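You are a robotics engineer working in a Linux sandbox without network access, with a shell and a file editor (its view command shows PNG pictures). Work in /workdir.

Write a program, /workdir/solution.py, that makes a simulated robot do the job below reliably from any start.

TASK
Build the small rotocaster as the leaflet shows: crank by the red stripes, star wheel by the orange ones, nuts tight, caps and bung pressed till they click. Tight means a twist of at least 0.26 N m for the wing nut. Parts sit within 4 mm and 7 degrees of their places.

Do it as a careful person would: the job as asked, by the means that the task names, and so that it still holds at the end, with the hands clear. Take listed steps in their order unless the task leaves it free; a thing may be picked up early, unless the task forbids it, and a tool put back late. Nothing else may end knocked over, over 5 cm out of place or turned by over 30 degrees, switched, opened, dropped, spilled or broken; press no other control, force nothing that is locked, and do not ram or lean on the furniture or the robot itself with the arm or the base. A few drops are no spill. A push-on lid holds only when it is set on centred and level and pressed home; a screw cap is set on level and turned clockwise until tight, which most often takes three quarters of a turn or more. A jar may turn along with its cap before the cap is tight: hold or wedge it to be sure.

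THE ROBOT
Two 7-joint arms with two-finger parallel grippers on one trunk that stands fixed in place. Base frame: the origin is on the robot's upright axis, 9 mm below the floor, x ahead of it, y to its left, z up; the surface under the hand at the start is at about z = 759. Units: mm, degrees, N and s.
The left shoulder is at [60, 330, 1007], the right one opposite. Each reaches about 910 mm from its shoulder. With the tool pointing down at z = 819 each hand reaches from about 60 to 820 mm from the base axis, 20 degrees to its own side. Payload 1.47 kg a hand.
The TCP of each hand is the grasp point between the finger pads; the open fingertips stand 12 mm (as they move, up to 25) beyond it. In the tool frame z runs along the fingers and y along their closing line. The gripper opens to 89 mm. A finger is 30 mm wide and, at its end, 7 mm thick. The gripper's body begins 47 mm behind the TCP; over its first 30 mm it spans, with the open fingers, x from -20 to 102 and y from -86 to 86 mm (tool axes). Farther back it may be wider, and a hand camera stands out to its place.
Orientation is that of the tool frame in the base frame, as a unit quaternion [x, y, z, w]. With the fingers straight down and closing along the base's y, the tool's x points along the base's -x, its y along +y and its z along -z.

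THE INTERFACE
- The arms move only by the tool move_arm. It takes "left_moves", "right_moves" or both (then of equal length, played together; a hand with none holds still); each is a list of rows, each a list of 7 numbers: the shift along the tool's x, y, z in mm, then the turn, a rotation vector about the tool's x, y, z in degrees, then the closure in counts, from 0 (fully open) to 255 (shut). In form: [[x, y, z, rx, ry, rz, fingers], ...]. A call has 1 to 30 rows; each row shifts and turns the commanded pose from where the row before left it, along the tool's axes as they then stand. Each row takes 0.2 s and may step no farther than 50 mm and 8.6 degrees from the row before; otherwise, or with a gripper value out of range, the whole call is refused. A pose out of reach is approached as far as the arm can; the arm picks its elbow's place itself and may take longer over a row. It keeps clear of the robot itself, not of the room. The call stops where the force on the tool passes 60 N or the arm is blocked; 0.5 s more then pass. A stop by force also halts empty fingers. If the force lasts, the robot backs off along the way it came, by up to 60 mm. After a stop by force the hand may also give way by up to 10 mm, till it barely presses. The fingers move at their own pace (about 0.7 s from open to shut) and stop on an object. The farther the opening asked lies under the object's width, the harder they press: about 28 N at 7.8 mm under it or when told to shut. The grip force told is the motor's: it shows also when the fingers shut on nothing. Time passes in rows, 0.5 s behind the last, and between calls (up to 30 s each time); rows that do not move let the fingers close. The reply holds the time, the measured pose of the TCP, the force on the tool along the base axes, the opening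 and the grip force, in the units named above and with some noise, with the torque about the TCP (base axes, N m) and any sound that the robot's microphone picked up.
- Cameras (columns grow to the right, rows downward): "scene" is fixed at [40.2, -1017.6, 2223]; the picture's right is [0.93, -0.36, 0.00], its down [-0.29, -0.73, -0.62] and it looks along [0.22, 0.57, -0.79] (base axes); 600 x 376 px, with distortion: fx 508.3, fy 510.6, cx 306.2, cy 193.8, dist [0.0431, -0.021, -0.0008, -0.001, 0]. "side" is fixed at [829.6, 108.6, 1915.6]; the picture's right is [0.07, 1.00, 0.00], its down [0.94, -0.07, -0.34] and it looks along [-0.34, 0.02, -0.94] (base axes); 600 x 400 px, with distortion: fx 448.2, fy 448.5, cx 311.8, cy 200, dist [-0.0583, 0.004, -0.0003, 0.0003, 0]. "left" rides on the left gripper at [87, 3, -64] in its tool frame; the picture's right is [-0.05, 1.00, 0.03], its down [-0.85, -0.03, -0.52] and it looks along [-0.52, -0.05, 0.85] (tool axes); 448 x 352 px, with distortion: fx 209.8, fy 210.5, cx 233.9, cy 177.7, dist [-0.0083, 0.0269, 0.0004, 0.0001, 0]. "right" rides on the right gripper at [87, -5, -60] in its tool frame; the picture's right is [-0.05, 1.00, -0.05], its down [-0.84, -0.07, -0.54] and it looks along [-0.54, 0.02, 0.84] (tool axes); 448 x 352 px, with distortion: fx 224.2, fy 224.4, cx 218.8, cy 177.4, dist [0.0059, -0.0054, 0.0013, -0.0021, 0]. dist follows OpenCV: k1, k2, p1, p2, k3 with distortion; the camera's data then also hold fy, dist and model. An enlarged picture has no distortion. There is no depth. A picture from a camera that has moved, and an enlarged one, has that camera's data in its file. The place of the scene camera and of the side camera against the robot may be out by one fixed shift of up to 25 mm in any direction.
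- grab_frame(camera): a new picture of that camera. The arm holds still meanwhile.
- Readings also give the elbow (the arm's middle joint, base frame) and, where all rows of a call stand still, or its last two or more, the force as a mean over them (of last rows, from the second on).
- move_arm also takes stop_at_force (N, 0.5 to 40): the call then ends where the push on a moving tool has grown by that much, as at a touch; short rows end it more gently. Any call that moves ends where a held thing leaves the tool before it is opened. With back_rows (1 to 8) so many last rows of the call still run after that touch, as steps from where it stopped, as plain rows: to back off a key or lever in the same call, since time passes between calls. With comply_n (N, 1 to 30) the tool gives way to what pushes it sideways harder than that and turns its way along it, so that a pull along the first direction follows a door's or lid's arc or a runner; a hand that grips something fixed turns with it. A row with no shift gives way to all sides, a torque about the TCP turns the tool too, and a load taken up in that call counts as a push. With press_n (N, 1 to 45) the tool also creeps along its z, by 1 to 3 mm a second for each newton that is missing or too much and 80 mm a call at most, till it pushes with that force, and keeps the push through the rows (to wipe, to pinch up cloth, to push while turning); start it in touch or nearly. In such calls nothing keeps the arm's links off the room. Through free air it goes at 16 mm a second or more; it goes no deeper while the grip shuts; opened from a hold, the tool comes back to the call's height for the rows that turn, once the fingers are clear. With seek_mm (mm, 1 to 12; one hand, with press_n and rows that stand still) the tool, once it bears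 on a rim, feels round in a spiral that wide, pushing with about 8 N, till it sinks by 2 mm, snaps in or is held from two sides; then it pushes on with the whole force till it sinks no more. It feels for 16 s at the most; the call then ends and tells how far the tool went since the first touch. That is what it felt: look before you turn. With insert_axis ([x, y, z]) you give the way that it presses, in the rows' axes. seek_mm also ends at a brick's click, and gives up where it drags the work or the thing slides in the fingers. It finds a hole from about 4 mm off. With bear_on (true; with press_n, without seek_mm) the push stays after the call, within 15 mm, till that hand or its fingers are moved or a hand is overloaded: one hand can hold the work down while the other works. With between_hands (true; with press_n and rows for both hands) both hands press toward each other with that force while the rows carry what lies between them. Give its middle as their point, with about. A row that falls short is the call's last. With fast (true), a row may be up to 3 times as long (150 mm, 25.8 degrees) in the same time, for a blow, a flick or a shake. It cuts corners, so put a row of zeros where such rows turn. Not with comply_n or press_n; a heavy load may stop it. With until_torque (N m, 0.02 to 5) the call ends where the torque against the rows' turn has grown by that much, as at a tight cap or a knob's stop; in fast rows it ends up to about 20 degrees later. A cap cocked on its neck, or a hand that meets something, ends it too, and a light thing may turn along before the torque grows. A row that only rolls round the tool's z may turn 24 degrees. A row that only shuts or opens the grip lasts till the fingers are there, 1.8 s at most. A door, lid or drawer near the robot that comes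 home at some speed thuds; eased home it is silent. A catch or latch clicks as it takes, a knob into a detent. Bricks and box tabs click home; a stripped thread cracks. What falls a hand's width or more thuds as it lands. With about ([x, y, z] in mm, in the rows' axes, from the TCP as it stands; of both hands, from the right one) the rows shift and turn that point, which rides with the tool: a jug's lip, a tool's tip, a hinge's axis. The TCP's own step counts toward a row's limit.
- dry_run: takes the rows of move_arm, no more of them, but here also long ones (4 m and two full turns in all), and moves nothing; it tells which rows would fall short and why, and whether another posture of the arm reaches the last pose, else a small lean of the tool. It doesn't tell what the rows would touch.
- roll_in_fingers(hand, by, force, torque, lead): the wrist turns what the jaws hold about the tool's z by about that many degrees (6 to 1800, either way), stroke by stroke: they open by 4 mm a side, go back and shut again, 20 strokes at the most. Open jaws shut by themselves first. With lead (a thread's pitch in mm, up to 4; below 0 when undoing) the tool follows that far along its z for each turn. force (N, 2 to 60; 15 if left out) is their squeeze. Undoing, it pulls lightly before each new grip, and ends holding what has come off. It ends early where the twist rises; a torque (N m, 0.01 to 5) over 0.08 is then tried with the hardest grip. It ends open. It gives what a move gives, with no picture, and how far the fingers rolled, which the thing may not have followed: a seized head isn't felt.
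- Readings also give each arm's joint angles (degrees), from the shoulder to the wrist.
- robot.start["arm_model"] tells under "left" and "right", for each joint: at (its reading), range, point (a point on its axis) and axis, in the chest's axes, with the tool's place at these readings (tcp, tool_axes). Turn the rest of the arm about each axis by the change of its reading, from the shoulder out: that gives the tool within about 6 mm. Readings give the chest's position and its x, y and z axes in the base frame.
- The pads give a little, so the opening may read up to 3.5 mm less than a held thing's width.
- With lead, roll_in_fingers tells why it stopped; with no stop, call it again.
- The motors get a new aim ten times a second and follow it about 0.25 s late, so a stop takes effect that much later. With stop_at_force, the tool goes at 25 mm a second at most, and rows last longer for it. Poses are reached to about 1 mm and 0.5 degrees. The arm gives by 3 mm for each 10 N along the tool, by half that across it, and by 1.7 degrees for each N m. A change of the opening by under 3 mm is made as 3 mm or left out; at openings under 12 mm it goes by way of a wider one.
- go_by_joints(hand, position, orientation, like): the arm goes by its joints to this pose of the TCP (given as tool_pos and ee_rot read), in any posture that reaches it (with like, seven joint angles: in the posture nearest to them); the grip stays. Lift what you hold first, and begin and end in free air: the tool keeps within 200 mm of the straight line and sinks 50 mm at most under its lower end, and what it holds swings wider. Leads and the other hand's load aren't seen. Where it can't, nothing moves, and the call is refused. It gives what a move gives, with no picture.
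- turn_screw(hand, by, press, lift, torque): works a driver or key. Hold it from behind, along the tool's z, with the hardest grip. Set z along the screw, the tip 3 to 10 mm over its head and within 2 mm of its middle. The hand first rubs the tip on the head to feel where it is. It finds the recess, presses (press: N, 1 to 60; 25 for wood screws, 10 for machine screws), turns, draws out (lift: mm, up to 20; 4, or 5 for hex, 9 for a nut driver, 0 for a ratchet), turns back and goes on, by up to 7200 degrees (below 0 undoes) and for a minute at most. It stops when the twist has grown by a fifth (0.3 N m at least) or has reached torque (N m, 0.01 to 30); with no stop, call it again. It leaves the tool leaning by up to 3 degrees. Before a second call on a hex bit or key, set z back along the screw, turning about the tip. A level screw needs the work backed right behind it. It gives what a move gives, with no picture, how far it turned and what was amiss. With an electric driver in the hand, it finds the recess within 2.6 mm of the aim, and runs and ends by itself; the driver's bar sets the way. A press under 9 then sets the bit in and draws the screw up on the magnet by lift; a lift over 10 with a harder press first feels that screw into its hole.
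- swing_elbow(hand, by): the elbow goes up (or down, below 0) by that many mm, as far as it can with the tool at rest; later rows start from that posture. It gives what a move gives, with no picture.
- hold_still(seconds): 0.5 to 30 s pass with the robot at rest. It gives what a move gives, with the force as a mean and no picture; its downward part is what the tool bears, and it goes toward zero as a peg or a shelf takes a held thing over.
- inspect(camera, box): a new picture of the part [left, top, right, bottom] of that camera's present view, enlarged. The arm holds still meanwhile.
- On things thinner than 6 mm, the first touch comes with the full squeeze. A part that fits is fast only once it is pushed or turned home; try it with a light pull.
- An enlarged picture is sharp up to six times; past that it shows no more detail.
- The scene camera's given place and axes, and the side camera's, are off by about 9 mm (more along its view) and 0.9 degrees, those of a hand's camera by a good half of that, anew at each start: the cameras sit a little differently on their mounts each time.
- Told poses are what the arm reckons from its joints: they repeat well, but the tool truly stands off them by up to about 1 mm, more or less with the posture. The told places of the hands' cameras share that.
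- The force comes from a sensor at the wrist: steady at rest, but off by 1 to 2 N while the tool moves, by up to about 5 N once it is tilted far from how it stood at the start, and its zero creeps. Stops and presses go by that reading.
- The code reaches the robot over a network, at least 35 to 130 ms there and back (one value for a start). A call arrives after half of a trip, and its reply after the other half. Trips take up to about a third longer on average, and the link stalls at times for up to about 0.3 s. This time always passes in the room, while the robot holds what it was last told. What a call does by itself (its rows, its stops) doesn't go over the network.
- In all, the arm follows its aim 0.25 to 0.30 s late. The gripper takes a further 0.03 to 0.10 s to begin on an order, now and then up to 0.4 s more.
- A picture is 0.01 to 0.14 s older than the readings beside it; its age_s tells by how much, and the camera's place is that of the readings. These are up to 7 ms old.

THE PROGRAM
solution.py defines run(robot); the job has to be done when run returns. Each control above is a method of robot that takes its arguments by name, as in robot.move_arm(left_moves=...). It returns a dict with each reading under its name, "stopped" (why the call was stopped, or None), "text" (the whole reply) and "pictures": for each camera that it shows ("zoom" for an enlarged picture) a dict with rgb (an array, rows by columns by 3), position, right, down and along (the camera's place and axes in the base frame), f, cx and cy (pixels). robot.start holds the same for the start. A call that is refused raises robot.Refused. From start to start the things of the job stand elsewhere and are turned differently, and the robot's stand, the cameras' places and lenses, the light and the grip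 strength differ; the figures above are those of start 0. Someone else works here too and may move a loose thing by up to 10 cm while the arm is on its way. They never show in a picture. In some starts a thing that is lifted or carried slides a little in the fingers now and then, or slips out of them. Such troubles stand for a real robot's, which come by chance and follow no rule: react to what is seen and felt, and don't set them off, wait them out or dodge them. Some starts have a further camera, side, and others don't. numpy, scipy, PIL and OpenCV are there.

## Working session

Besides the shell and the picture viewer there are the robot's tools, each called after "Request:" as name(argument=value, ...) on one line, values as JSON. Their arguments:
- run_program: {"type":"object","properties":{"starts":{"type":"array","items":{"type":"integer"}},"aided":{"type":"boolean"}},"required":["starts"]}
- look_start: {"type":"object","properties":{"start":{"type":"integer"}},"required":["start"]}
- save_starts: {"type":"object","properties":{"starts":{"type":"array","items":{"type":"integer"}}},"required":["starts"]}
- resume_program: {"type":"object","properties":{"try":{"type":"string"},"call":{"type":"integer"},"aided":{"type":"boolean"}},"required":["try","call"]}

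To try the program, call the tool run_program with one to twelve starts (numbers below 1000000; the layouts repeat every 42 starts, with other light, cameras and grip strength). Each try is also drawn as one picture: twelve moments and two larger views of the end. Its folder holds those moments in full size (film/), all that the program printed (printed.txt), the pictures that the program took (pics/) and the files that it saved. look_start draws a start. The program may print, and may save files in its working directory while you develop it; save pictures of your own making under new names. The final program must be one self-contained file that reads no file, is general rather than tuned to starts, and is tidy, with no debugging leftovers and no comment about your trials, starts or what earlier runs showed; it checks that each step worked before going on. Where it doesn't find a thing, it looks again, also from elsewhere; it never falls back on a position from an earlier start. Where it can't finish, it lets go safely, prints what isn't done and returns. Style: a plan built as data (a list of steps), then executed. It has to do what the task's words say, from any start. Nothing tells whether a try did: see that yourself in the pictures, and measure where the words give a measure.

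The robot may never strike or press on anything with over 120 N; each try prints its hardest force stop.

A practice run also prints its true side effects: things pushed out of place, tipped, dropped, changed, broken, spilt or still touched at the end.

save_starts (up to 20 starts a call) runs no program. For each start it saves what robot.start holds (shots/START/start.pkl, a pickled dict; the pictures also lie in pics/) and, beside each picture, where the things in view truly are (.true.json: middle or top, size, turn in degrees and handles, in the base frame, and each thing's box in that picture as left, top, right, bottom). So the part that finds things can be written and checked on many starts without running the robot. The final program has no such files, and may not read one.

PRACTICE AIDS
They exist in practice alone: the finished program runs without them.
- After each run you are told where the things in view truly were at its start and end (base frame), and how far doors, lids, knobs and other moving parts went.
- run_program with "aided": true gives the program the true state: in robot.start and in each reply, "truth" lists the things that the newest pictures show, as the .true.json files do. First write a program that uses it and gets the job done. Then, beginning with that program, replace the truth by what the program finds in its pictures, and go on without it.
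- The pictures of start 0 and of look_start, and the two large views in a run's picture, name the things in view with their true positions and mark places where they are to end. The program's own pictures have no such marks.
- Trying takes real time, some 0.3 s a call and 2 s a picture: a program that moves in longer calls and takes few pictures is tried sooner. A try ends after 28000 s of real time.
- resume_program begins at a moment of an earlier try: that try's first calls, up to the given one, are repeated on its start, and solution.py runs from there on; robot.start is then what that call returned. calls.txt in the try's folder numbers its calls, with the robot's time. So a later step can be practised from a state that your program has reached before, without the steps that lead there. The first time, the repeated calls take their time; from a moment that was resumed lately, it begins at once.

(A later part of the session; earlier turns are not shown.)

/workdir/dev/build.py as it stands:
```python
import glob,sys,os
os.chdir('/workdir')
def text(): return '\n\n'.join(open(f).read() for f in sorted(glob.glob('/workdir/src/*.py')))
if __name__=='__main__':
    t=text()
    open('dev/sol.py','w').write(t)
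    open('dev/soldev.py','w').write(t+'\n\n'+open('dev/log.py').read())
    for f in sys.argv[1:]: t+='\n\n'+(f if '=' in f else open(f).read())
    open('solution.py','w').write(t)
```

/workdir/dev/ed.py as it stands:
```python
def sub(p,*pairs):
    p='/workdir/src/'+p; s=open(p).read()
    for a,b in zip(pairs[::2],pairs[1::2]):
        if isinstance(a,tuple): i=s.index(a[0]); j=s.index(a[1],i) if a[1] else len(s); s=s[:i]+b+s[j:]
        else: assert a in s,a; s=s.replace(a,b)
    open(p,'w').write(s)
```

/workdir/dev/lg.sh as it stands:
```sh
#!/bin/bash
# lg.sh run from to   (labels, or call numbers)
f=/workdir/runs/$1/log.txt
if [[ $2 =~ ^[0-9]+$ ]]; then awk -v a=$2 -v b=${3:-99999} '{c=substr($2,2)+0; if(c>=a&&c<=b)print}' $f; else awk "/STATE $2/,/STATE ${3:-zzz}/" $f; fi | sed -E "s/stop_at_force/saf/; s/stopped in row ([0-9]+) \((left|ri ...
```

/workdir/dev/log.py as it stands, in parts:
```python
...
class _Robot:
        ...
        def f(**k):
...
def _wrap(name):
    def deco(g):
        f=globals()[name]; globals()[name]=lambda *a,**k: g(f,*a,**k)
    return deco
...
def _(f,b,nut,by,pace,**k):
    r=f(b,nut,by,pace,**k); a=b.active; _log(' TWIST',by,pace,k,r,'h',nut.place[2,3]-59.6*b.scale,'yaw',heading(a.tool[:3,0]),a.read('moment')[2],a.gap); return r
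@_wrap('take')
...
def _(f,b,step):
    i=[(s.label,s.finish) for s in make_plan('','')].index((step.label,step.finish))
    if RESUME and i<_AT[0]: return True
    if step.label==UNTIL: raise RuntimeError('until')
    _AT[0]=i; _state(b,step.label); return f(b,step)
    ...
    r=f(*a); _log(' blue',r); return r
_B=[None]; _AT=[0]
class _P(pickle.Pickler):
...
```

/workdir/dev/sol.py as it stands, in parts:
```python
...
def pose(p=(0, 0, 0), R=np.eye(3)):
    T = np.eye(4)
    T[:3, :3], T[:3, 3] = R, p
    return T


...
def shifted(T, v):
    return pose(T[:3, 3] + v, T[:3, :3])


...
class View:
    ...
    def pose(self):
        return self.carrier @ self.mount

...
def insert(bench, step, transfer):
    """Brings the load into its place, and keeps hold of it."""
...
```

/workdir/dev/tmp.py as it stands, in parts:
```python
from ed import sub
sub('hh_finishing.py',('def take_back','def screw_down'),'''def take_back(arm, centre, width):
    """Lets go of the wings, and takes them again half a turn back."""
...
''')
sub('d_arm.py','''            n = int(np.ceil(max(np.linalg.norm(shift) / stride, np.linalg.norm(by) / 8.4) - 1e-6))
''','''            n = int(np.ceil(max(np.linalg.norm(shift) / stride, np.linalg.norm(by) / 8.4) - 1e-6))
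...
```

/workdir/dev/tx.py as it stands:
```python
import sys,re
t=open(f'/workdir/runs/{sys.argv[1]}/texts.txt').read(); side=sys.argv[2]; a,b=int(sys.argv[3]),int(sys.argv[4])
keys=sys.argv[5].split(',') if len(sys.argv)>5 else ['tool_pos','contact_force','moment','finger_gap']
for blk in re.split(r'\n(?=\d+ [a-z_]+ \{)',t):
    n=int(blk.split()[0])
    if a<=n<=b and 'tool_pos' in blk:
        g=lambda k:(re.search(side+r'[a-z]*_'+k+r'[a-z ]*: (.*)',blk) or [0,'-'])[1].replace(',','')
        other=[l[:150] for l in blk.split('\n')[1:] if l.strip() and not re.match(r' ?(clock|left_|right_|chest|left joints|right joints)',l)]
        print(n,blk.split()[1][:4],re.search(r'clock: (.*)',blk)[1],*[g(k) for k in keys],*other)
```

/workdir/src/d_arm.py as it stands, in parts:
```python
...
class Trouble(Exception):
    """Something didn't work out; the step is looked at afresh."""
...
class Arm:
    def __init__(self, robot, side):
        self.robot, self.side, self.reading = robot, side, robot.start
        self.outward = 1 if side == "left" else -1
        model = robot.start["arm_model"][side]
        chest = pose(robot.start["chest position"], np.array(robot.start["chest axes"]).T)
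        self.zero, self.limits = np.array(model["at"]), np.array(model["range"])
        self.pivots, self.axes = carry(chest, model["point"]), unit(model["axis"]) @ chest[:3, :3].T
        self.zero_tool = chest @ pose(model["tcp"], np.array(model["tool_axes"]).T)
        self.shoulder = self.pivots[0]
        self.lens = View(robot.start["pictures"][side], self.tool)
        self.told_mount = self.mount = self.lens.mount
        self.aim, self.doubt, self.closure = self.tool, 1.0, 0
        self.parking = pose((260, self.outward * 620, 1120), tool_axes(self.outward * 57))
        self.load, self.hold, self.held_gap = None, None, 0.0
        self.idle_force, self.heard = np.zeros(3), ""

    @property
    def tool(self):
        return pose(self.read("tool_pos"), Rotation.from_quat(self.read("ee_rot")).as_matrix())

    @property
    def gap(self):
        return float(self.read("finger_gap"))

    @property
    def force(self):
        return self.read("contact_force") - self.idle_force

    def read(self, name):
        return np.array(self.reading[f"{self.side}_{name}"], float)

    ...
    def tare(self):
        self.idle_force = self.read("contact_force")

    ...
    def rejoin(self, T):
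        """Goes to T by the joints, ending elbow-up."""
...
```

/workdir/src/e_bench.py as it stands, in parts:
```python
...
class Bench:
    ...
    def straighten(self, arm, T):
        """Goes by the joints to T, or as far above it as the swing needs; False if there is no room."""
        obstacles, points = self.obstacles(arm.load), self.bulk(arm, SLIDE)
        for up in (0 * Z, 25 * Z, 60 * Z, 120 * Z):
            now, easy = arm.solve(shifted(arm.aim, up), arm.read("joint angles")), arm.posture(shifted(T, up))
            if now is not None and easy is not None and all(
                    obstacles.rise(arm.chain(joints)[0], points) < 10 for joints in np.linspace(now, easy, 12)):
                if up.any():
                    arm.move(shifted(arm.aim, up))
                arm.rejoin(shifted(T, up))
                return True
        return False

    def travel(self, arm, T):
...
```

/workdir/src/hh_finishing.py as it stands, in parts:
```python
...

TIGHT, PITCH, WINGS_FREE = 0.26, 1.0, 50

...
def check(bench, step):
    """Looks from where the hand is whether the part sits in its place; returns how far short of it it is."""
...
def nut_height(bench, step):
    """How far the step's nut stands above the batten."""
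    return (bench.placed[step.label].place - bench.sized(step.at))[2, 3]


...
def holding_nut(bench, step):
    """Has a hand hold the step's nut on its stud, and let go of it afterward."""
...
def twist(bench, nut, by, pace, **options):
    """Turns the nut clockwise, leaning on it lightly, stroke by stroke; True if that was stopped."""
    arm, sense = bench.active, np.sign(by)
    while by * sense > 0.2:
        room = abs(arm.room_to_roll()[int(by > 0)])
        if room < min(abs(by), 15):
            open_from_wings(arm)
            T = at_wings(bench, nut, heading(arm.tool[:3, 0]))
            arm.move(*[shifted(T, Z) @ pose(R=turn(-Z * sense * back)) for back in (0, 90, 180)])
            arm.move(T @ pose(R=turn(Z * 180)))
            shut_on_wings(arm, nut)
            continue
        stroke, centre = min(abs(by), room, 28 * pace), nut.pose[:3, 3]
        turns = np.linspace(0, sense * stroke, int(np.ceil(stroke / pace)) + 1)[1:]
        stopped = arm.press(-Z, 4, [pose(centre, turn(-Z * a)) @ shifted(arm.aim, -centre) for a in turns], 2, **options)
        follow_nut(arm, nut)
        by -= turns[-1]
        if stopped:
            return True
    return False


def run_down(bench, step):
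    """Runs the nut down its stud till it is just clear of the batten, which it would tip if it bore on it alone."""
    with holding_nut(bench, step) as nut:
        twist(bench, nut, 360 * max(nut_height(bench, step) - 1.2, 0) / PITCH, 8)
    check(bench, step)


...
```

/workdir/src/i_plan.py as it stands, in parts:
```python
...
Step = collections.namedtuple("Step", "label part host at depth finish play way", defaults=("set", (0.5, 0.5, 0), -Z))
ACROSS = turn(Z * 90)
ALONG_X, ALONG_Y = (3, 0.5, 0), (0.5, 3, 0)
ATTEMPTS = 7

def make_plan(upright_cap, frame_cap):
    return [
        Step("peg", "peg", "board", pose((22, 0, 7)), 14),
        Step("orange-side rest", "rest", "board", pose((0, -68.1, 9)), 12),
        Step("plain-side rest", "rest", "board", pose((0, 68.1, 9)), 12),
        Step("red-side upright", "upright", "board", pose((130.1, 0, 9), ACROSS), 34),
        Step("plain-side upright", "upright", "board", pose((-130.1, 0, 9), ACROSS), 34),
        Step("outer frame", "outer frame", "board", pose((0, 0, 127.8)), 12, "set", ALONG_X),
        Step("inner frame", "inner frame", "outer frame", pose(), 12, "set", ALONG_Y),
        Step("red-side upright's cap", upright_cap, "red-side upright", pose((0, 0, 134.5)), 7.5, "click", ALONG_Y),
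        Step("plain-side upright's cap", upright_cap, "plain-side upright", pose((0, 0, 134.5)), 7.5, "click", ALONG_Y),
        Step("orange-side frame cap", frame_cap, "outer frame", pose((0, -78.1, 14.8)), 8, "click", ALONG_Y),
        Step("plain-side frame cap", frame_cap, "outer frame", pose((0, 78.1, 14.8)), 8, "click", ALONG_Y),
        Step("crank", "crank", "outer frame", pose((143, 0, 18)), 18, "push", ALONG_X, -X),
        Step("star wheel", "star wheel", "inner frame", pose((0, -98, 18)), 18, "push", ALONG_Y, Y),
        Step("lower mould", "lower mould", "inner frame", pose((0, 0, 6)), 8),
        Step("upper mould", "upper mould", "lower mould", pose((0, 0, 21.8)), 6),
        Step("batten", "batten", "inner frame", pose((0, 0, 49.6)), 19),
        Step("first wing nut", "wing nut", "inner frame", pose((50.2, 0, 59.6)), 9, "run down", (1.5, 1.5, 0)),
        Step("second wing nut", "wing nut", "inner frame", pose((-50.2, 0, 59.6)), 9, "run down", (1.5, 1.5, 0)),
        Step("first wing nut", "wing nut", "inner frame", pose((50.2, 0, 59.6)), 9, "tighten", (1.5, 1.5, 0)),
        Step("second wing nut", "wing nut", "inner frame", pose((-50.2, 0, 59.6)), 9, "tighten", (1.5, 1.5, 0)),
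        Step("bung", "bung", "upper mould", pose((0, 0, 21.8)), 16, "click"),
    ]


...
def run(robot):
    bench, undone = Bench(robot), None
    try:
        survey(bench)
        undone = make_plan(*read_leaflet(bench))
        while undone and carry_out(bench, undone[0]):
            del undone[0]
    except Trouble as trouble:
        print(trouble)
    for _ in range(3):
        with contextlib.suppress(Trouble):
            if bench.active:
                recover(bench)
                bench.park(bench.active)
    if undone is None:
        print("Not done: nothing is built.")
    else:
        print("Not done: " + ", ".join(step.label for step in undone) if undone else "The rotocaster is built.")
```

```bash
cd /workdir && dev/lg.sh 022_start0 890 | grep -v "{p1}\| {p[34]} " | cut -c1-125 | head -130
```

```text
[c895 p0] TWIST 1701.89 8 {} False h .74 yaw -65.35 .04 3.1
[c900 p1] host inner frame [-.6 -.4 .1] [. . .1] sup .88
[c900 p1] CHECK short .98 [-.2 .3 .] [. . .]
[c900 p1] == STATE second wing nut
[c900 p1] take wing nut right .08 [0, 0] w 2.98 [570. -264. 769.]
[c902 p2] sight wing nut [.2 -.2 .] [-. -. -1.6] sup .91
[c906 p2] set_down [360. -85. 765.]
[c909 p3] hand wing nut [-.4 -.1 -.1] [. .1 -.1] sup .88
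[c912 p3] r {saf: 2.5} TOUCH [359.9 -84.2 794.9] F [-.3 -.4 .5] M [.1 -.06 .02] g 3.1
[c915 p3] take wing nut left 1.59 [0, 0] w 2.98 [360. -84. 769.]
[c919 p3] go_b l
[c920 p4] sight wing nut [-.3 .2 .] [. . -.4] sup .92
[c929 p5] hand wing nut [.3 -.4 .] [-.1 .3 .2] sup .92
[c930 p6] sight inner frame [.3 .4 -.] [. . .] sup .75
[c934 p7] hand wing nut [.1 .1 -.1] [-.1 .2 .2] sup .94
[c934 p7] host inner frame [. .1 -.3] [. -. -.] sup .83
[c936 p7] l {saf: 3} TOUCH [531.9 155.8 975.9] F [.2 1.9 .] M [-.31 .1 -.01] g 3.1
[c937 p7] SHORT 5.28
[c940 p8] hand wing nut [.1 -. -.1] [-.1 .2 .1] sup .93
[c940 p8] host inner frame [-.1 -.2 -.3] [. . -.2] sup .89
[c940 p8] (state)
[c1001 p8] TWIST 1648.98 8 {} False h 1.19 yaw -11.71 .01 3.1
[c1006 p9] host inner frame [.8 -.1 -.4] [-.1 . .3] sup .93
[c1006 p9] CHECK short -.38 [.4 -. .] [. . .]
[c1006 p9] == STATE first wing nut
[c1008 p10] sight inner frame [.5 -1. -.] [-. -. .3] sup .81
[c1009 p11] host inner frame [-.3 . .3] [. . .] sup .86
[c1009 p11] CHECK short 1.03 [.1 .4 .] [-. . -.]
[c1014 p11] l {p3, until_torque: .12} [443.1 128.1 970.8] F [-1.3 1.8 3.1] M [-.2 .11 .01] g 3.1
[c1015 p11] l {p3, until_torque: .12} [443.3 128.1 970.7] F [-.9 3.2 3.3] M [-.19 .1 .04] g 3.1
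[c1021 p11] l {p3, until_torque: .12} [444. 128.2 971.] F [-1.4 3.1 4.7] M [-.01 .05 .02] g 3.1
[c1022 p11] l {p3, until_torque: .12} [444.1 127.9 970.7] F [.5 1.7 4.3] M [-.19 .14 .02] g 3.1
[c1028 p11] l {p3, until_torque: .12} [443.9 128.8 969.4] F [-1.7 1.5 3.2] M [-.23 .07 .03] g 3.1
[c1029 p11] l {p3, until_torque: .12} stopped in row 27 (left hand): the torque grew by the amount asked; the commanded pose 
[c1029 p11] TWIST 1200 3 {until_torque: .12} True h -.66 yaw -155.04 -.05 3.1
[c1030 p11] TWIST 3 1 {} False h -.86 yaw -157.74 .08 3.1
[c1031 p11] TWIST 3 1 {} False h -.86 yaw -160.66 .08 3.1
[c1032 p11] TWIST 3 1 {} False h -.86 yaw -163.79 .09 3.1
[c1033 p11] TWIST 3 1 {} False h -.86 yaw -166.67 .1 3.1
[c1034 p11] TWIST 3 1 {} False h -.86 yaw -169.56 .1 3.1
[c1035 p11] TWIST 3 1 {} False h -.86 yaw -172.55 .12 3.1
[c1036 p11] TWIST 3 1 {} False h -.86 yaw -175.64 .16 3.1
[c1037 p11] TWIST 3 1 {} False h -.86 yaw -178.51 .18 3.1
[c1038 p11] TWIST 3 1 {} False h -.86 yaw 178.74 .21 3.1
[c1039 p11] TWIST 3 1 {} False h -.86 yaw 175.64 .19 3.1
[c1045 p11] TWIST 10 2 {} False h -1.06 yaw -13.78 .25 3.6
[c1046 p11] TWIST 10 2 {} False h -1.16 yaw -23.79 .28 3.6
[c1047 p11] TWIST 10 2 {} False h -1.16 yaw -33.61 .34 3.6
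[c1048 p11] TWIST 10 2 {} False h -1.16 yaw -43.07 .5 3.6
[c1049 p11] X hold [-.2 -.09 .27]
[c1050 p11] X hold [-.24 -.1 .2]
[c1051 p11] X hold [-.22 -.06 .17]
[c1055 p11] == STATE second wing nut
[c1057 p12] sight inner frame [-. .3 .] [-. -. .] sup .76
[c1058 p13] host inner frame [.3 . -.6] [-. -. .] sup .88
[c1058 p13] CHECK short -.48 [.4 -.2 .] [. -. .]
[c1062 p13] l {p3, until_torque: .12} [533.2 155.2 971.4] F [.2 1.5 3.8] M [-.26 -.04 .05] g 3.1
[c1063 p13] l {p3, until_torque: .12} [533.5 154.7 971.1] F [.5 1.4 4.1] M [-.18 .09 .05] g 3.1
[c1069 p13] l {p3, until_torque: .12} stopped in row 7 (left hand): the torque grew by the amount asked; the commanded pose i
[c1069 p13] TWIST 1200 3 {until_torque: .12} True h .69 yaw -14.93 -.03 3.1
[c1070 p13] TWIST 3 1 {} False h .69 yaw -17.49 .05 3.1
[c1071 p13] TWIST 3 1 {} False h .69 yaw -20.51 .03 3.1
[c1072 p13] TWIST 3 1 {} False h .69 yaw -23.54 .03 3.1
[c1073 p13] TWIST 3 1 {} False h .69 yaw -26.6 .02 3.1
[c1074 p13] TWIST 3 1 {} False h .69 yaw -29.32 .01 3.1
[c1075 p13] TWIST 3 1 {} False h .69 yaw -32.52 .02 3.1
[c1076 p13] TWIST 3 1 {} False h .69 yaw -35.64 .04 3.1
[c1077 p13] TWIST 3 1 {} False h .69 yaw -38.64 .03 3.1
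[c1078 p13] TWIST 3 1 {} False h .59 yaw -41.47 .05 3.1
[c1079 p13] TWIST 3 1 {} False h .59 yaw -44.41 .08 3.1
[c1080 p13] TWIST 10 2 {} False h .69 yaw -54.51 .08 3.1
[c1081 p13] TWIST 10 2 {} False h .59 yaw -64.27 .07 3.1
[c1082 p13] TWIST 10 2 {} False h .49 yaw -74.63 .07 3.1
[c1083 p13] TWIST 10 2 {} False h .49 yaw -84.16 .09 3.1
[c1084 p13] TWIST 10 2 {} False h .49 yaw -94.46 .09 3.1
[c1085 p13] TWIST 10 2 {} False h .49 yaw -104.29 .09 3.1
[c1086 p13] TWIST 10 2 {} False h .49 yaw -114.49 .09 3.1
[c1087 p13] TWIST 10 2 {} False h .39 yaw -124.46 .1 3.1
[c1088 p13] TWIST 10 2 {} False h .39 yaw -134.46 .11 3.1
[c1089 p13] TWIST 10 2 {} False h .39 yaw -144.36 .11 3.1
[c1090 p13] X hold [-.18 . .08]
[c1091 p13] X hold [-.18 .01 .06]
[c1092 p13] X hold [-.18 . .06]
[c1096 p13] == STATE bung
[c1096 p13] take bung right 3.06 [0, 0] w 16.77 [697. -349. 793.]
[c1100 p14] sight bung [-.4 .2 -.] [-. -. .6] sup .88
[c1109 p15] hand bung [.5 -. -1.] [. .5 .] sup .81
[c1110 p16] sight upper mould [-1.5 .4 .] [-. . -.2] sup .92
[c1114 p17] hand bung [.4 -. -.3] [. . -.] sup .81
[c1114 p17] host upper mould [.4 -.4 -.8] [. .1 .] sup .73
[c1119 p17] r {saf: 3} TOUCH [487.8 142.5 968.5] F [. -.7 -.2] M [.2 -.09 .03] g 16.3
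[c1120 p17] r {p5} [488.7 142.7 967.6] F [-.3 -2.1 6.4] M [.12 -.07 .04] g 16.3
[c1123 p17] r {saf: 3} TOUCH [488.2 142.4 967.7] F [-.1 -.7 .2] M [.15 -.1 .04] g 16.3
[c1124 p17] r {p5} [488.2 142.5 967.7] F [-.9 -2.1 5.7] M [.1 -.05 .04] g 16.3
[c1124 p17] SHORT 5.31
[c1128 p18] hand bung [.1 . -.1] [. -.1 -.] sup .81
[c1128 p18] host upper mould [-.3 -.2 -.8] [-. .1 .] sup .73
[c1131 p18] r {saf: 3} TOUCH [487. 142.3 972.2] F [.1 -.6 -.1] M [.14 -.09 .03] g 16.3
[c1132 p18] r {p5} [487.4 142.2 967.9] F [.7 -.4 5.4] M [.18 -.1 .03] g 16.3
[c1135 p18] r {saf: 3} TOUCH [487.4 142.1 967.9] F [-.3 -.6 .3] M [.16 -.07 .03] g 16.3
[c1136 p18] r {p5} [487.6 142.2 967.8] F [-.7 -2. 5.6] M [.12 -.02 .04] g 16.3
[c1136 p18] SHORT 5.54
[c1140 p19] hand bung [. -. -.1] [. -.1 -.] sup .78
[c1140 p19] host upper mould [-.7 -.4 -.8] [. .1 .] sup .69
[c1145 p19] r {saf: 3} TOUCH [485.8 141.6 972.6] F [-.4 -.8 .5] M [.15 -.08 .03] g 16.3
[c1146 p19] r {p5} [486. 142.1 972.6] F [-.8 -1.8 5.7] M [.13 -.04 .03] g 16.3
[c1146 p19] SHORT 10.48
[c1150 p20] hand bung [-. . -.] [-. -.1 -.] sup .82
[c1150 p20] host upper mould [-.7 -.5 -1.] [-. .1 .] sup .72
[c1153 p20] r {saf: 3} TOUCH [488.1 142.7 968.4] F [-.2 -.8 .4] M [.13 -.06 .03] g 16.3
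[c1154 p20] r {p5} [488. 142.4 968.] F [-.8 -1.7 6.1] M [.14 -.04 .04] g 16.3
[c1154 p20] SHORT 5.62
[c1158 p21] hand bung [-. -. -.] [. -.2 -.] sup .8
[c1158 p21] host upper mould [-.8 -.4 -.8] [. .1 -.] sup .68
[c1163 p21] r {saf: 3} TOUCH [486.4 142.1 972.3] F [-.3 -1.2 .6] M [.2 -.06 .03] g 16.3
[c1164 p21] r {p5} [487.1 142.3 968.2] F [.4 -1.6 4.9] M [.15 -.1 .04] g 16.3
[c1167 p21] r {saf: 3} TOUCH [486.6 142.5 968.1] F [.2 -.9 .4] M [.17 -.09 .04] g 16.3
[c1168 p21] r {p5} [486.9 142.5 967.9] F [-.3 -2.1 5.4] M [.12 -.05 .04] g 16.3
[c1168 p21] SHORT 5.82
[c1172 p22] hand bung [. . -.] [-. .1 -.] sup .82
[c1172 p22] host upper mould [-1.1 -.6 -.6] [. . -.1] sup .73
[c1174 p22] r {saf: 3} TOUCH [486.5 141.4 968.2] F [-.2 -.3 -.1] M [.2 -.12 .03] g 16.3
[c1175 p22] r {p5} [486.5 141.6 967.8] F [. -.1 4.9] M [.22 -.11 .03] g 16.3
[c1175 p22] SHORT 5.84
[c1179 p23] hand bung [-. -. -.] [-. -.1 .] sup .77
[c1179 p23] host upper mould [-1.9 -.1 -.6] [. .1 -.1] sup .72
[c1181 p23] r {saf: 3} TOUCH [483.5 140.8 972.4] F [-.3 -.8 .6] M [.14 -.08 .03] g 16.3
[c1182 p23] r {p5} [483.6 141.1 972.4] F [-.1 -.4 6.7] M [.19 -.03 .04] g 16.3
[c1182 p23] SHORT 10.48
[c1186 p24] hand bung [-.1 -. .1] [. -.2 .] sup .81
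```

```bash
cd /workdir && dev/lg.sh 022_start0 1228 | cut -c1-160 | head -30; python3 dev/tx.py 022_start0 r 1230 1237 | cut -c1-220; grep -n -i "heard\|crack\|click\|snap" runs/022_start0/texts.txt | head -5
```

```text
[c1228 p28] r {p1} [487.5 142.4 967.9] F [-.7 -1.4 .7] M [.18 -.1 .04] g 16.3
[c1230 p28] PRINT bung: the bung wont go in
[c1232 p28] set_down [360. -85. 771.]
[c1234 p28] REFUSED go_by_joints it found no way there; nothing moved
[c1234 p28] PRINT bung: the right arm refused: it found no way there; nothing moved
[c1236 p28] set_down [360. -85. 771.]
[c1238 p28] REFUSED go_by_joints it found no way there; nothing moved
[c1240 p28] set_down [360. -85. 771.]
[c1243 p28] go_b r
[c1245 p29] hand bung [-.1 . .1] [-. -.1 -.] sup .74
[c1248 p29] r {saf: 2.5} TOUCH [362.1 -84.7 803.2] F [-.5 -1. .3] M [.18 -.09 .04] g 16.3
[c1251 p29] (state)
[c1254 p29] PRINT Not done: bung
[c1254 p29] == STATE end
[c1254 p29] PRINT real 1341 cpu 9 pics 29
1230 move 2124.4 [487.6 142.2 981.7] [-0.4 -1.1 -0.1] [0.2 -0.09 0.03] 16.3
1231 move 2125.8 [487.2 142.3 1002.4] [-0.5 -0.8 -0.1] [0.16 -0.1 0.03] 16.3
1232 move 2127.1 [487.5 142.8 1036.5] [-0.2 -1.0 -0.1] [0.19 -0.06 0.03] 16.3
1233 move 2132.8 [360.8 -84.8 854.0] [-0.4 -1.0 -0.3] [0.19 -0.08 0.04] 16.3
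1234 move 2134.2 [361.1 -85.5 973.8] [-0.3 -1.0 -0.2] [0.18 -0.07 0.03] 16.3
1235 move 2135.7 [361.0 -85.4 993.6] [-0.5 -1.0 -0.3] [0.18 -0.11 0.03] 16.3
1236 move 2136.9 [361.3 -85.5 1028.9] [-0.5 -1.0 -0.1] [0.18 -0.1 0.03] 16.3
1237 move 2139.2 [360.4 -84.6 853.7] [-0.5 -1.0 0.2] [0.18 -0.1 0.04] 16.3
```

```bash
cd /workdir && for n in 1230 1234 1242 1243; do awk -v n=$n '$1==n && ($2=="move_arm"||$2=="go_by_joints"){f=1;print substr($0,1,330);next} /^[0-9]+ [a-z_]+ \{/{f=0} f&&/right_(joint|elbow|tool_pos)/{print}' runs/022_start0/texts.txt; done
```

```text
1230 move_arm {} 
right_tool_pos: [487.6, 142.2, 981.7]
right_joint angles: [22.0, 41.2, 43.6, 65.7, -27.4, 82.7, 44.9]
right_elbow: [251.9, -213.1, 1202.0]
1234 move_arm {} 
right_tool_pos: [361.1, -85.5, 973.8]
right_joint angles: [-69.2, 36.6, 119.9, 130.2, -32.8, 73.2, -112.9]
right_elbow: [157.1, -458.0, 1258.0]
1242 move_arm {} 
right_tool_pos: [361.7, -85.1, 973.7]
right_joint angles: [-69.6, 36.2, 120.0, 130.1, -32.2, 72.8, -113.3]
right_elbow: [154.9, -456.1, 1259.0]
1243 go_by_joints {'hand': 'right', 'position': [361.0849547578885, -84.99183937950927, 973.5915890224084], 'like': [38.97538542515842, -15.762815600279152, 0.025357453871150813, 132.1455860446188, 0.2636721292852494, 63.633913491640925, -141.1168955000118], 'orientation': [2.3526464654286694e-05, 0.9999979723328134, 0.001429851
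right_tool_pos: [361.2, -85.2, 973.7]
right_joint angles: [38.9, -15.8, 0.1, 132.1, 0.4, 63.6, -141.2]
right_elbow: [36.9, -348.1, 1303.0]
```

```bash
cd /workdir && python3 - <<'E'
import sys; sys.path.insert(0,'dev')
from ed import sub
sub('hh_finishing.py',('def run_down',None),'''def screw_down(torque, bench, step):
    """Runs the nut down till it is just clear of the batten, and then on till it resists with this torque."""
    with holding_nut(bench, step) as nut:
        arm, gently = bench.active, True
        for _ in range(3):
            twist(bench, nut, 360 * (nut_height(bench, step) - JUST_CLEAR) / PITCH, 8, until_torque=0.25)
        if nut_height(bench, step) > JUST_CLEAR + 1.5:
            raise Trouble("the nut doesn't run down its stud")
        for count in itertools.count():
            if arm.twist >= torque:
                break
            if count > 90 or nut_height(bench, step) < -3.5:
                raise Trouble("the nut doesn't get tight")
            stopped = twist(bench, nut, 5, 1.25) if gently else twist(bench, nut, 36, 3, until_torque=0.15)
            gently = stopped or arm.twist > 0.08
    check(bench, step)


# How a part is made fast, how hard it is nudged into its place before, and how proud of that it may stand then.
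# One nut alone would tip the batten, so the first is only run down; the torques leave room for the reading's error.
Finish = collections.namedtuple("Finish", "action nudge proud")
FINISHES = {"set": Finish(release, 7, 2), "push": Finish(release, 7, 2.5),
            "click": Finish(press_home, 6, 3.8), "plug": Finish(press_home, 8, 8),
            "run down": Finish(functools.partial(screw_down, -np.inf), 4, 8),
            "snug": Finish(functools.partial(screw_down, 0.45 * TIGHT), 4, 8),
            "tighten": Finish(functools.partial(screw_down, 1.6 * TIGHT), 4, 8)}
''','TIGHT, PITCH, WINGS_FREE = 0.26, 1.0, 50','''TIGHT = 0.26  # N m
PITCH, JUST_CLEAR = 1.0, 1.2  # mm: the studs' thread, and how far over the batten a nut is run down to
WINGS_FREE = 50  # the opening at which the fingers pass round a nut's wings''','while by * sense > 0.2:','while by * sense > 2:')
sub('d_arm.py','''    def read(self, name):''','''    @property
    def twist(self):
        """The torque against a clockwise turn, as seen from above."""
        return self.read("moment")[2] - self.idle_twist

    def read(self, name):''','self.idle_force, self.heard = np.zeros(3), ""','self.idle_force, self.idle_twist, self.heard = np.zeros(3), 0.0, ""',
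'self.idle_force = self.read("contact_force")','self.idle_force, self.idle_twist = self.read("contact_force"), self.read("moment")[2]')
sub('e_bench.py','''as far above it as the swing needs; False if there is no room."""''','''as far above it as the swing needs, if there is a way."""''',
'''                arm.rejoin(shifted(T, up))
                return True
        return False
''','''                with contextlib.suppress(Trouble):
                    return arm.rejoin(shifted(T, up))
''')
sub('i_plan.py',('        Step("first wing nut"','    ]\n'),'''        first_nut,
        second_nut,
        first_nut._replace(finish="tighten"),
        second_nut._replace(finish="tighten"),
        first_nut._replace(finish="tighten"),
        Step("bung", "bung", "upper mould", pose((0, 0, 21.8)), 16, "plug"),
''','''def make_plan(upright_cap, frame_cap):
''','''def make_plan(upright_cap, frame_cap):
    first_nut = Step("first wing nut", "wing nut", "inner frame", pose((50.2, 0, 59.6)), 9, "run down", LOOSE)
    second_nut = Step("second wing nut", "wing nut", "inner frame", pose((-50.2, 0, 59.6)), 9, "snug", LOOSE)
''','ALONG_X, ALONG_Y = (3, 0.5, 0), (0.5, 3, 0)','ALONG_X, ALONG_Y, LOOSE = (3, 0.5, 0), (0.5, 3, 0), (1.5, 1.5, 0)')
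s=open('dev/log.py').read()
s=s.replace("    i=[(s.label,s.finish) for s in make_plan('','')].index((step.label,step.finish))","    i=_CO[0]; _CO[0]+=1").replace("_B=[None]; _AT=[0]","_B=[None]; _AT=[0]; _CO=[0]")
s=s.replace("a.read('moment')[2],a.gap); return r","a.twist,a.gap); return r")
open('dev/log.py','w').write(s)
E
cat > dev/x3.py <<'E'
@_wrap('carry_out')
def _(f,b,step):
    if step.label=='bung':
        for s in make_plan('','')[-3:-1]:
            with holding_nut(b,s) as nut:
                for k in range(3): twist(b,nut,-2.5,.6)
                for k in range(4): twist(b,nut,2.5,.6)
    return f(b,step)
ATTEMPTS=2
E
python3 dev/build.py dev/log.py dev/x3.py "RESUME=('018_start0',840)" "_LIMIT=2200"
```

```text
(no output)
```

Request:
resume_program(try="018_start0", call=840)

```text
start 0: the program ran to its end; ended at 2497 s after 538 calls; force stops 0; side effects: none; picture: runs/023_start0/film.png
truly, at the start (base frame, mm): caster base board middle [487.0, 142.0, 779.0], turned -163.0 degrees; upright middle [715.0, -181.0, 833.0], turned 174.0 degrees; frame rest middle [454.0, 519.0, 815.0], turned 126.0 degrees; upright middle [709.0, -237.0, 833.0], turned 174.0 degrees; frame rest middle [395.0, 604.0, 815.0], turned -104.0 degrees; striker peg middle [780.0, -297.0, 781.0], turned -173.0 degrees; outer frame middle [644.0, 541.0, 772.0], turned 58.0 degrees; inner frame middle [340.0, 314.0, 791.0], turned -84.0 degrees; star wheel middle [648.0, -293.0, 779.0], turned 78.0 degrees; crank middle [611.0, -45.0, 768.0], turned 119.0 degrees; lower mould half middle [496.0, -390.0, 772.0], turned -109.0 degrees; upper mould half middle [368.0, -430.0, 770.0], turned 12.0 degrees; clamp batten middle [496.0, -263.0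, 764.0], turned 114.0 degrees; blue bearing cap middle [560.0, -330.0, 769.0], turned -82.0 degrees; blue bearing cap middle [602.0, -143.0, 766.0], turned 155.0 degrees; black bearing cap middle [647.0, -409.0, 766.0], turned -29.0 degrees
truly, at the end (base frame, mm): caster base board middle [487.0, 142.0, 779.0], turned -163.0 degrees; upright middle [603.0, 177.0, 834.0], turned -73.0 degrees; frame rest middle [470.0, 202.0, 823.0], turned -163.0 degrees; upright middle [371.0, 107.0, 834.0], turned -73.0 degrees; frame rest middle [506.0, 81.0, 823.0], turned 17.0 degrees; striker peg middle [467.0, 136.0, 788.0], turned 109.0 degrees; outer frame middle [479.0, 140.0, 891.0], turned -163.0 degrees; inner frame middle [485.0, 151.0, 910.0], turned -163.0 degrees; star wheel middle [461.0, 231.0, 895.0], turned -163.0 degrees; crank middle [329.0, 120.0, 893.0], turned -163.0 degrees; lower mould half middle [488.0, 142.0, 896.0], turned -163.0 degrees; upper mould half middle [488.0, 142.0, 915.0], turned 17.0 degrees; clamp batten middle [487.0, 142.0, 929.0], turned 16.0 degrees; blue bearing cap middle [371.0, 107.0, 902.0], turned 107.0 degrees; blue bearing cap middle [603.0, 177.0, 902.0], turned 106.0 degrees; black bearing cap middle [509.0, 73.0, 902.0], turned -165.0 degrees
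c1378 The rotocaster is built.
c1378 real 2024 cpu 9 pics 32
```

```bash
cd /workdir && cat > dev/nuts.sh <<'E'
#!/bin/bash
awk '/STATE .*nut/{printf "\n%s %s %s: ",$2,$6,$7} /TWIST/{n=NF; printf "%s%s:%s(%s) ",int($5),($(n-6)=="True"?"!":""),$(n-1),$(n-4)} END{print ""}' /workdir/runs/$1/log.txt | sed 's/0\././g'
E
chmod +x dev/nuts.sh; dev/nuts.sh 023_start0; dev/lg.sh 023_start0 bung | cut -c1-150 | head -40
```

```text
c840 first wing: 1701:.03(1.03) -60:-.04(1.23) 11:.02(1.13) 
c902 second wing: 1602:.02(.25) -342:-.03(.85) -125:-.03(1.15) 5:.02(1.15) 36:.02(1.05) 36:.03(.95) 36:.03(.75) 36:.03(.55) 36:.03(.25) 36:.03(.15) 36:.03(-.05) 36:.03(-.15) 36:.02(-.35) 36:.03(-.45) 36:.03(-.55) 36:.03(-.65) 36:.03(-.75) 36:.01(-1.05) 36:.03(-1.15) 36:.02(-1.25) 36:.02(-1.45) 36:.03(-1.45) 36:.03(-1.55) 36:.03(-1.75) 36:.02(-1.85) 36:.02(-2.15) 36:.03(-2.25) 36:.03(-2.44) 36:.03(-2.65) 36:.03(-2.75) 36:.04(-2.75) 36:.06(-2.85) 36!:.01(-2.95) 5:.08(-2.95) 36!:.02(-2.95) 5:.17(-2.95) 
c1090 first wing: -24:-.03(1.13) -24:-.03(1.23) 11:.04(1.13) 5:.03(1.13) 36:.03(1.03) 36:.04(.93) 36:.04(.83) 36:.04(.73) 36:.04(.43) 36:.03(.23) 36:.03(.13) 36:.04(.03) 36:.03(-.07) 36:.04(-.17) 36:.06(-.37) 36:.09(-.57) 5:.1(-.56) 5:.12(-.67) 5:.11(-.67) 5:.1(-.67) 5:.15(-.67) 5:.16(-.77) 5:.17(-.77) 5:.18(-.77) 5:.2(-.87) 5:.23(-.87) 5:.24(-.87) 5:.29(-.87) 5:.34(-.87) 5:.37(-.97) 5:.38(-.97) 5:.44(-.97) 
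c1148 second wing: -1492!:.19(-3.25) -1600!:.29(-3.05) -1528!:.34(-2.95) 5:.71(-3.15) 
c1163 first wing: -780:-.02(.93) -97:.01(.83) -133:-.03(1.13) 5:.03(1.13) 36:.02(.83) 36:.02(.74) 36:.01(.54) 36:.01(.44) 36:.04(.24) 36:.03(.14) 36:.03(.04) 36:.02(-.26) 36:.02(-.46) 36:.03(-.56) 36:.03(-.66) 36:.03(-.76) 36:.03(-.86) 36:.03(-.96) 36:.04(-1.16) 36:.03(-1.06) 36:.04(-1.16) 36:.04(-1.36) 36:.04(-1.46) 36:.03(-1.56) 36:.03(-1.76) 36:.03(-1.86) 36:.05(-1.96) 36:.04(-2.05) 36:.05(-2.15) 36:.07(-2.15) 36:.16(-2.25) 5:.19(-2.25) 5:.2(-2.35) 5:.23(-2.35) 5:.26(-2.35) 5:.32(-2.35) 5:.35(-2.35) 5:.4(-2.35) 5:.43(-2.45) -2:-.31(-3.25) -2:-.55(-3.15) -2:-.58(-3.15) 2:-.09(-3.45) 2:.15(-3.35) 2:.48(-3.35) 2:.66(-3.15) -2:-.31(-2.55) -2:-.4(-2.55) -2:-.38(-2.55) 2:-.01(-2.65) 2:.3(-2.55) 2:.4(-2.65) 2:.44(-2.65) 
[c1317 p22] == STATE bung
[c1317 p22] take bung right 2.8 [0, 0] w 16.77 [697. -349. 793.]
[c1319 p22] go_b l
[c1321 p23] sight bung [-.3 -.1 .] [-. . -.5] sup .87
[c1330 p24] hand bung [.2 -.1 -.9] [-. .3 .] sup .8
[c1331 p25] sight upper mould [-1.5 -.2 -.] [. -. -.7] sup .87
[c1335 p26] hand bung [.3 . -.3] [. -.1 .] sup .81
[c1335 p26] host upper mould [. . -.6] [. . .] sup .77
[c1337 p26] r {saf: 3} TOUCH [487.6 142.2 968.4] F [-.4 -1.2 .5] M [.23 -.1 .05] g 16.3
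[c1338 p26] r {p7} [488. 142.1 967.1] F [-.7 -3.2 8.1] M [.09 -.14 .05] g 16.3
[c1339 p26] r {p1} [487.2 142. 967.3] F [.5 -1.9 .7] M [.16 -.17 .03] g 16.3
[c1341 p26] r {saf: 3} TOUCH [487.4 141.9 967.2] F [-.2 -1.3 .3] M [.18 -.15 .06] g 16.3
[c1342 p26] r {p7} [487.5 142. 967.1] F [-1.2 -3.5 8.3] M [.09 -.06 .05] g 16.3
[c1342 p26] SHORT 4.76
[c1343 p26] r {p1} [486.9 142. 967.1] F [.1 -1.6 .6] M [.17 -.15 .05] g 16.3
[c1345 p27] hand bung [.1 . -.2] [. -.2 .] sup .84
[c1345 p27] host upper mould [-. -.5 -.8] [. -. .] sup .89
[c1345 p27] (state)
[c1349 p28] host upper mould [-.1 -.1 -.5] [.1 . -.] sup .92
[c1355 p29] go_b l
[c1358 p31] examine bung .72 [487.2 141.5 938.2] [-. . 1.]
[c1358 p31] CHECK short 4.43 [.5 .2 .] [. -. .]
[c1366 p31] l {saf: 4} TOUCH [488. 141.3 977.4] F [. 1.4 .5] M [-.2 .02 .03] g .0
[c1367 p31] l {p12} [488.3 140.9 976.3] F [-1.7 1.7 11.6] M [-.22 .09 .03] g .0
[c1368 p31] l {p20} {heard: snap} [488. 140.7 973.1] F [-3.9 3.7 19.8] M [-.17 .18 .03] g .0
[c1369 p31] l {p1} [486.5 141.8 973.5] F [-.2 2. 2.] M [-.25 .02 .02] g .0
[c1374 p32] host upper mould [1.2 -.3 -.5] [. . -.] sup .96
[c1374 p32] CHECK short 1.35 [-.5 .1 .] [. . .]
[c1376 p32] (state)
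[c1378 p32] PRINT The rotocaster is built.
[c1378 p32] == STATE end
[c1378 p32] PRINT real 2024 cpu 9 pics 32
```

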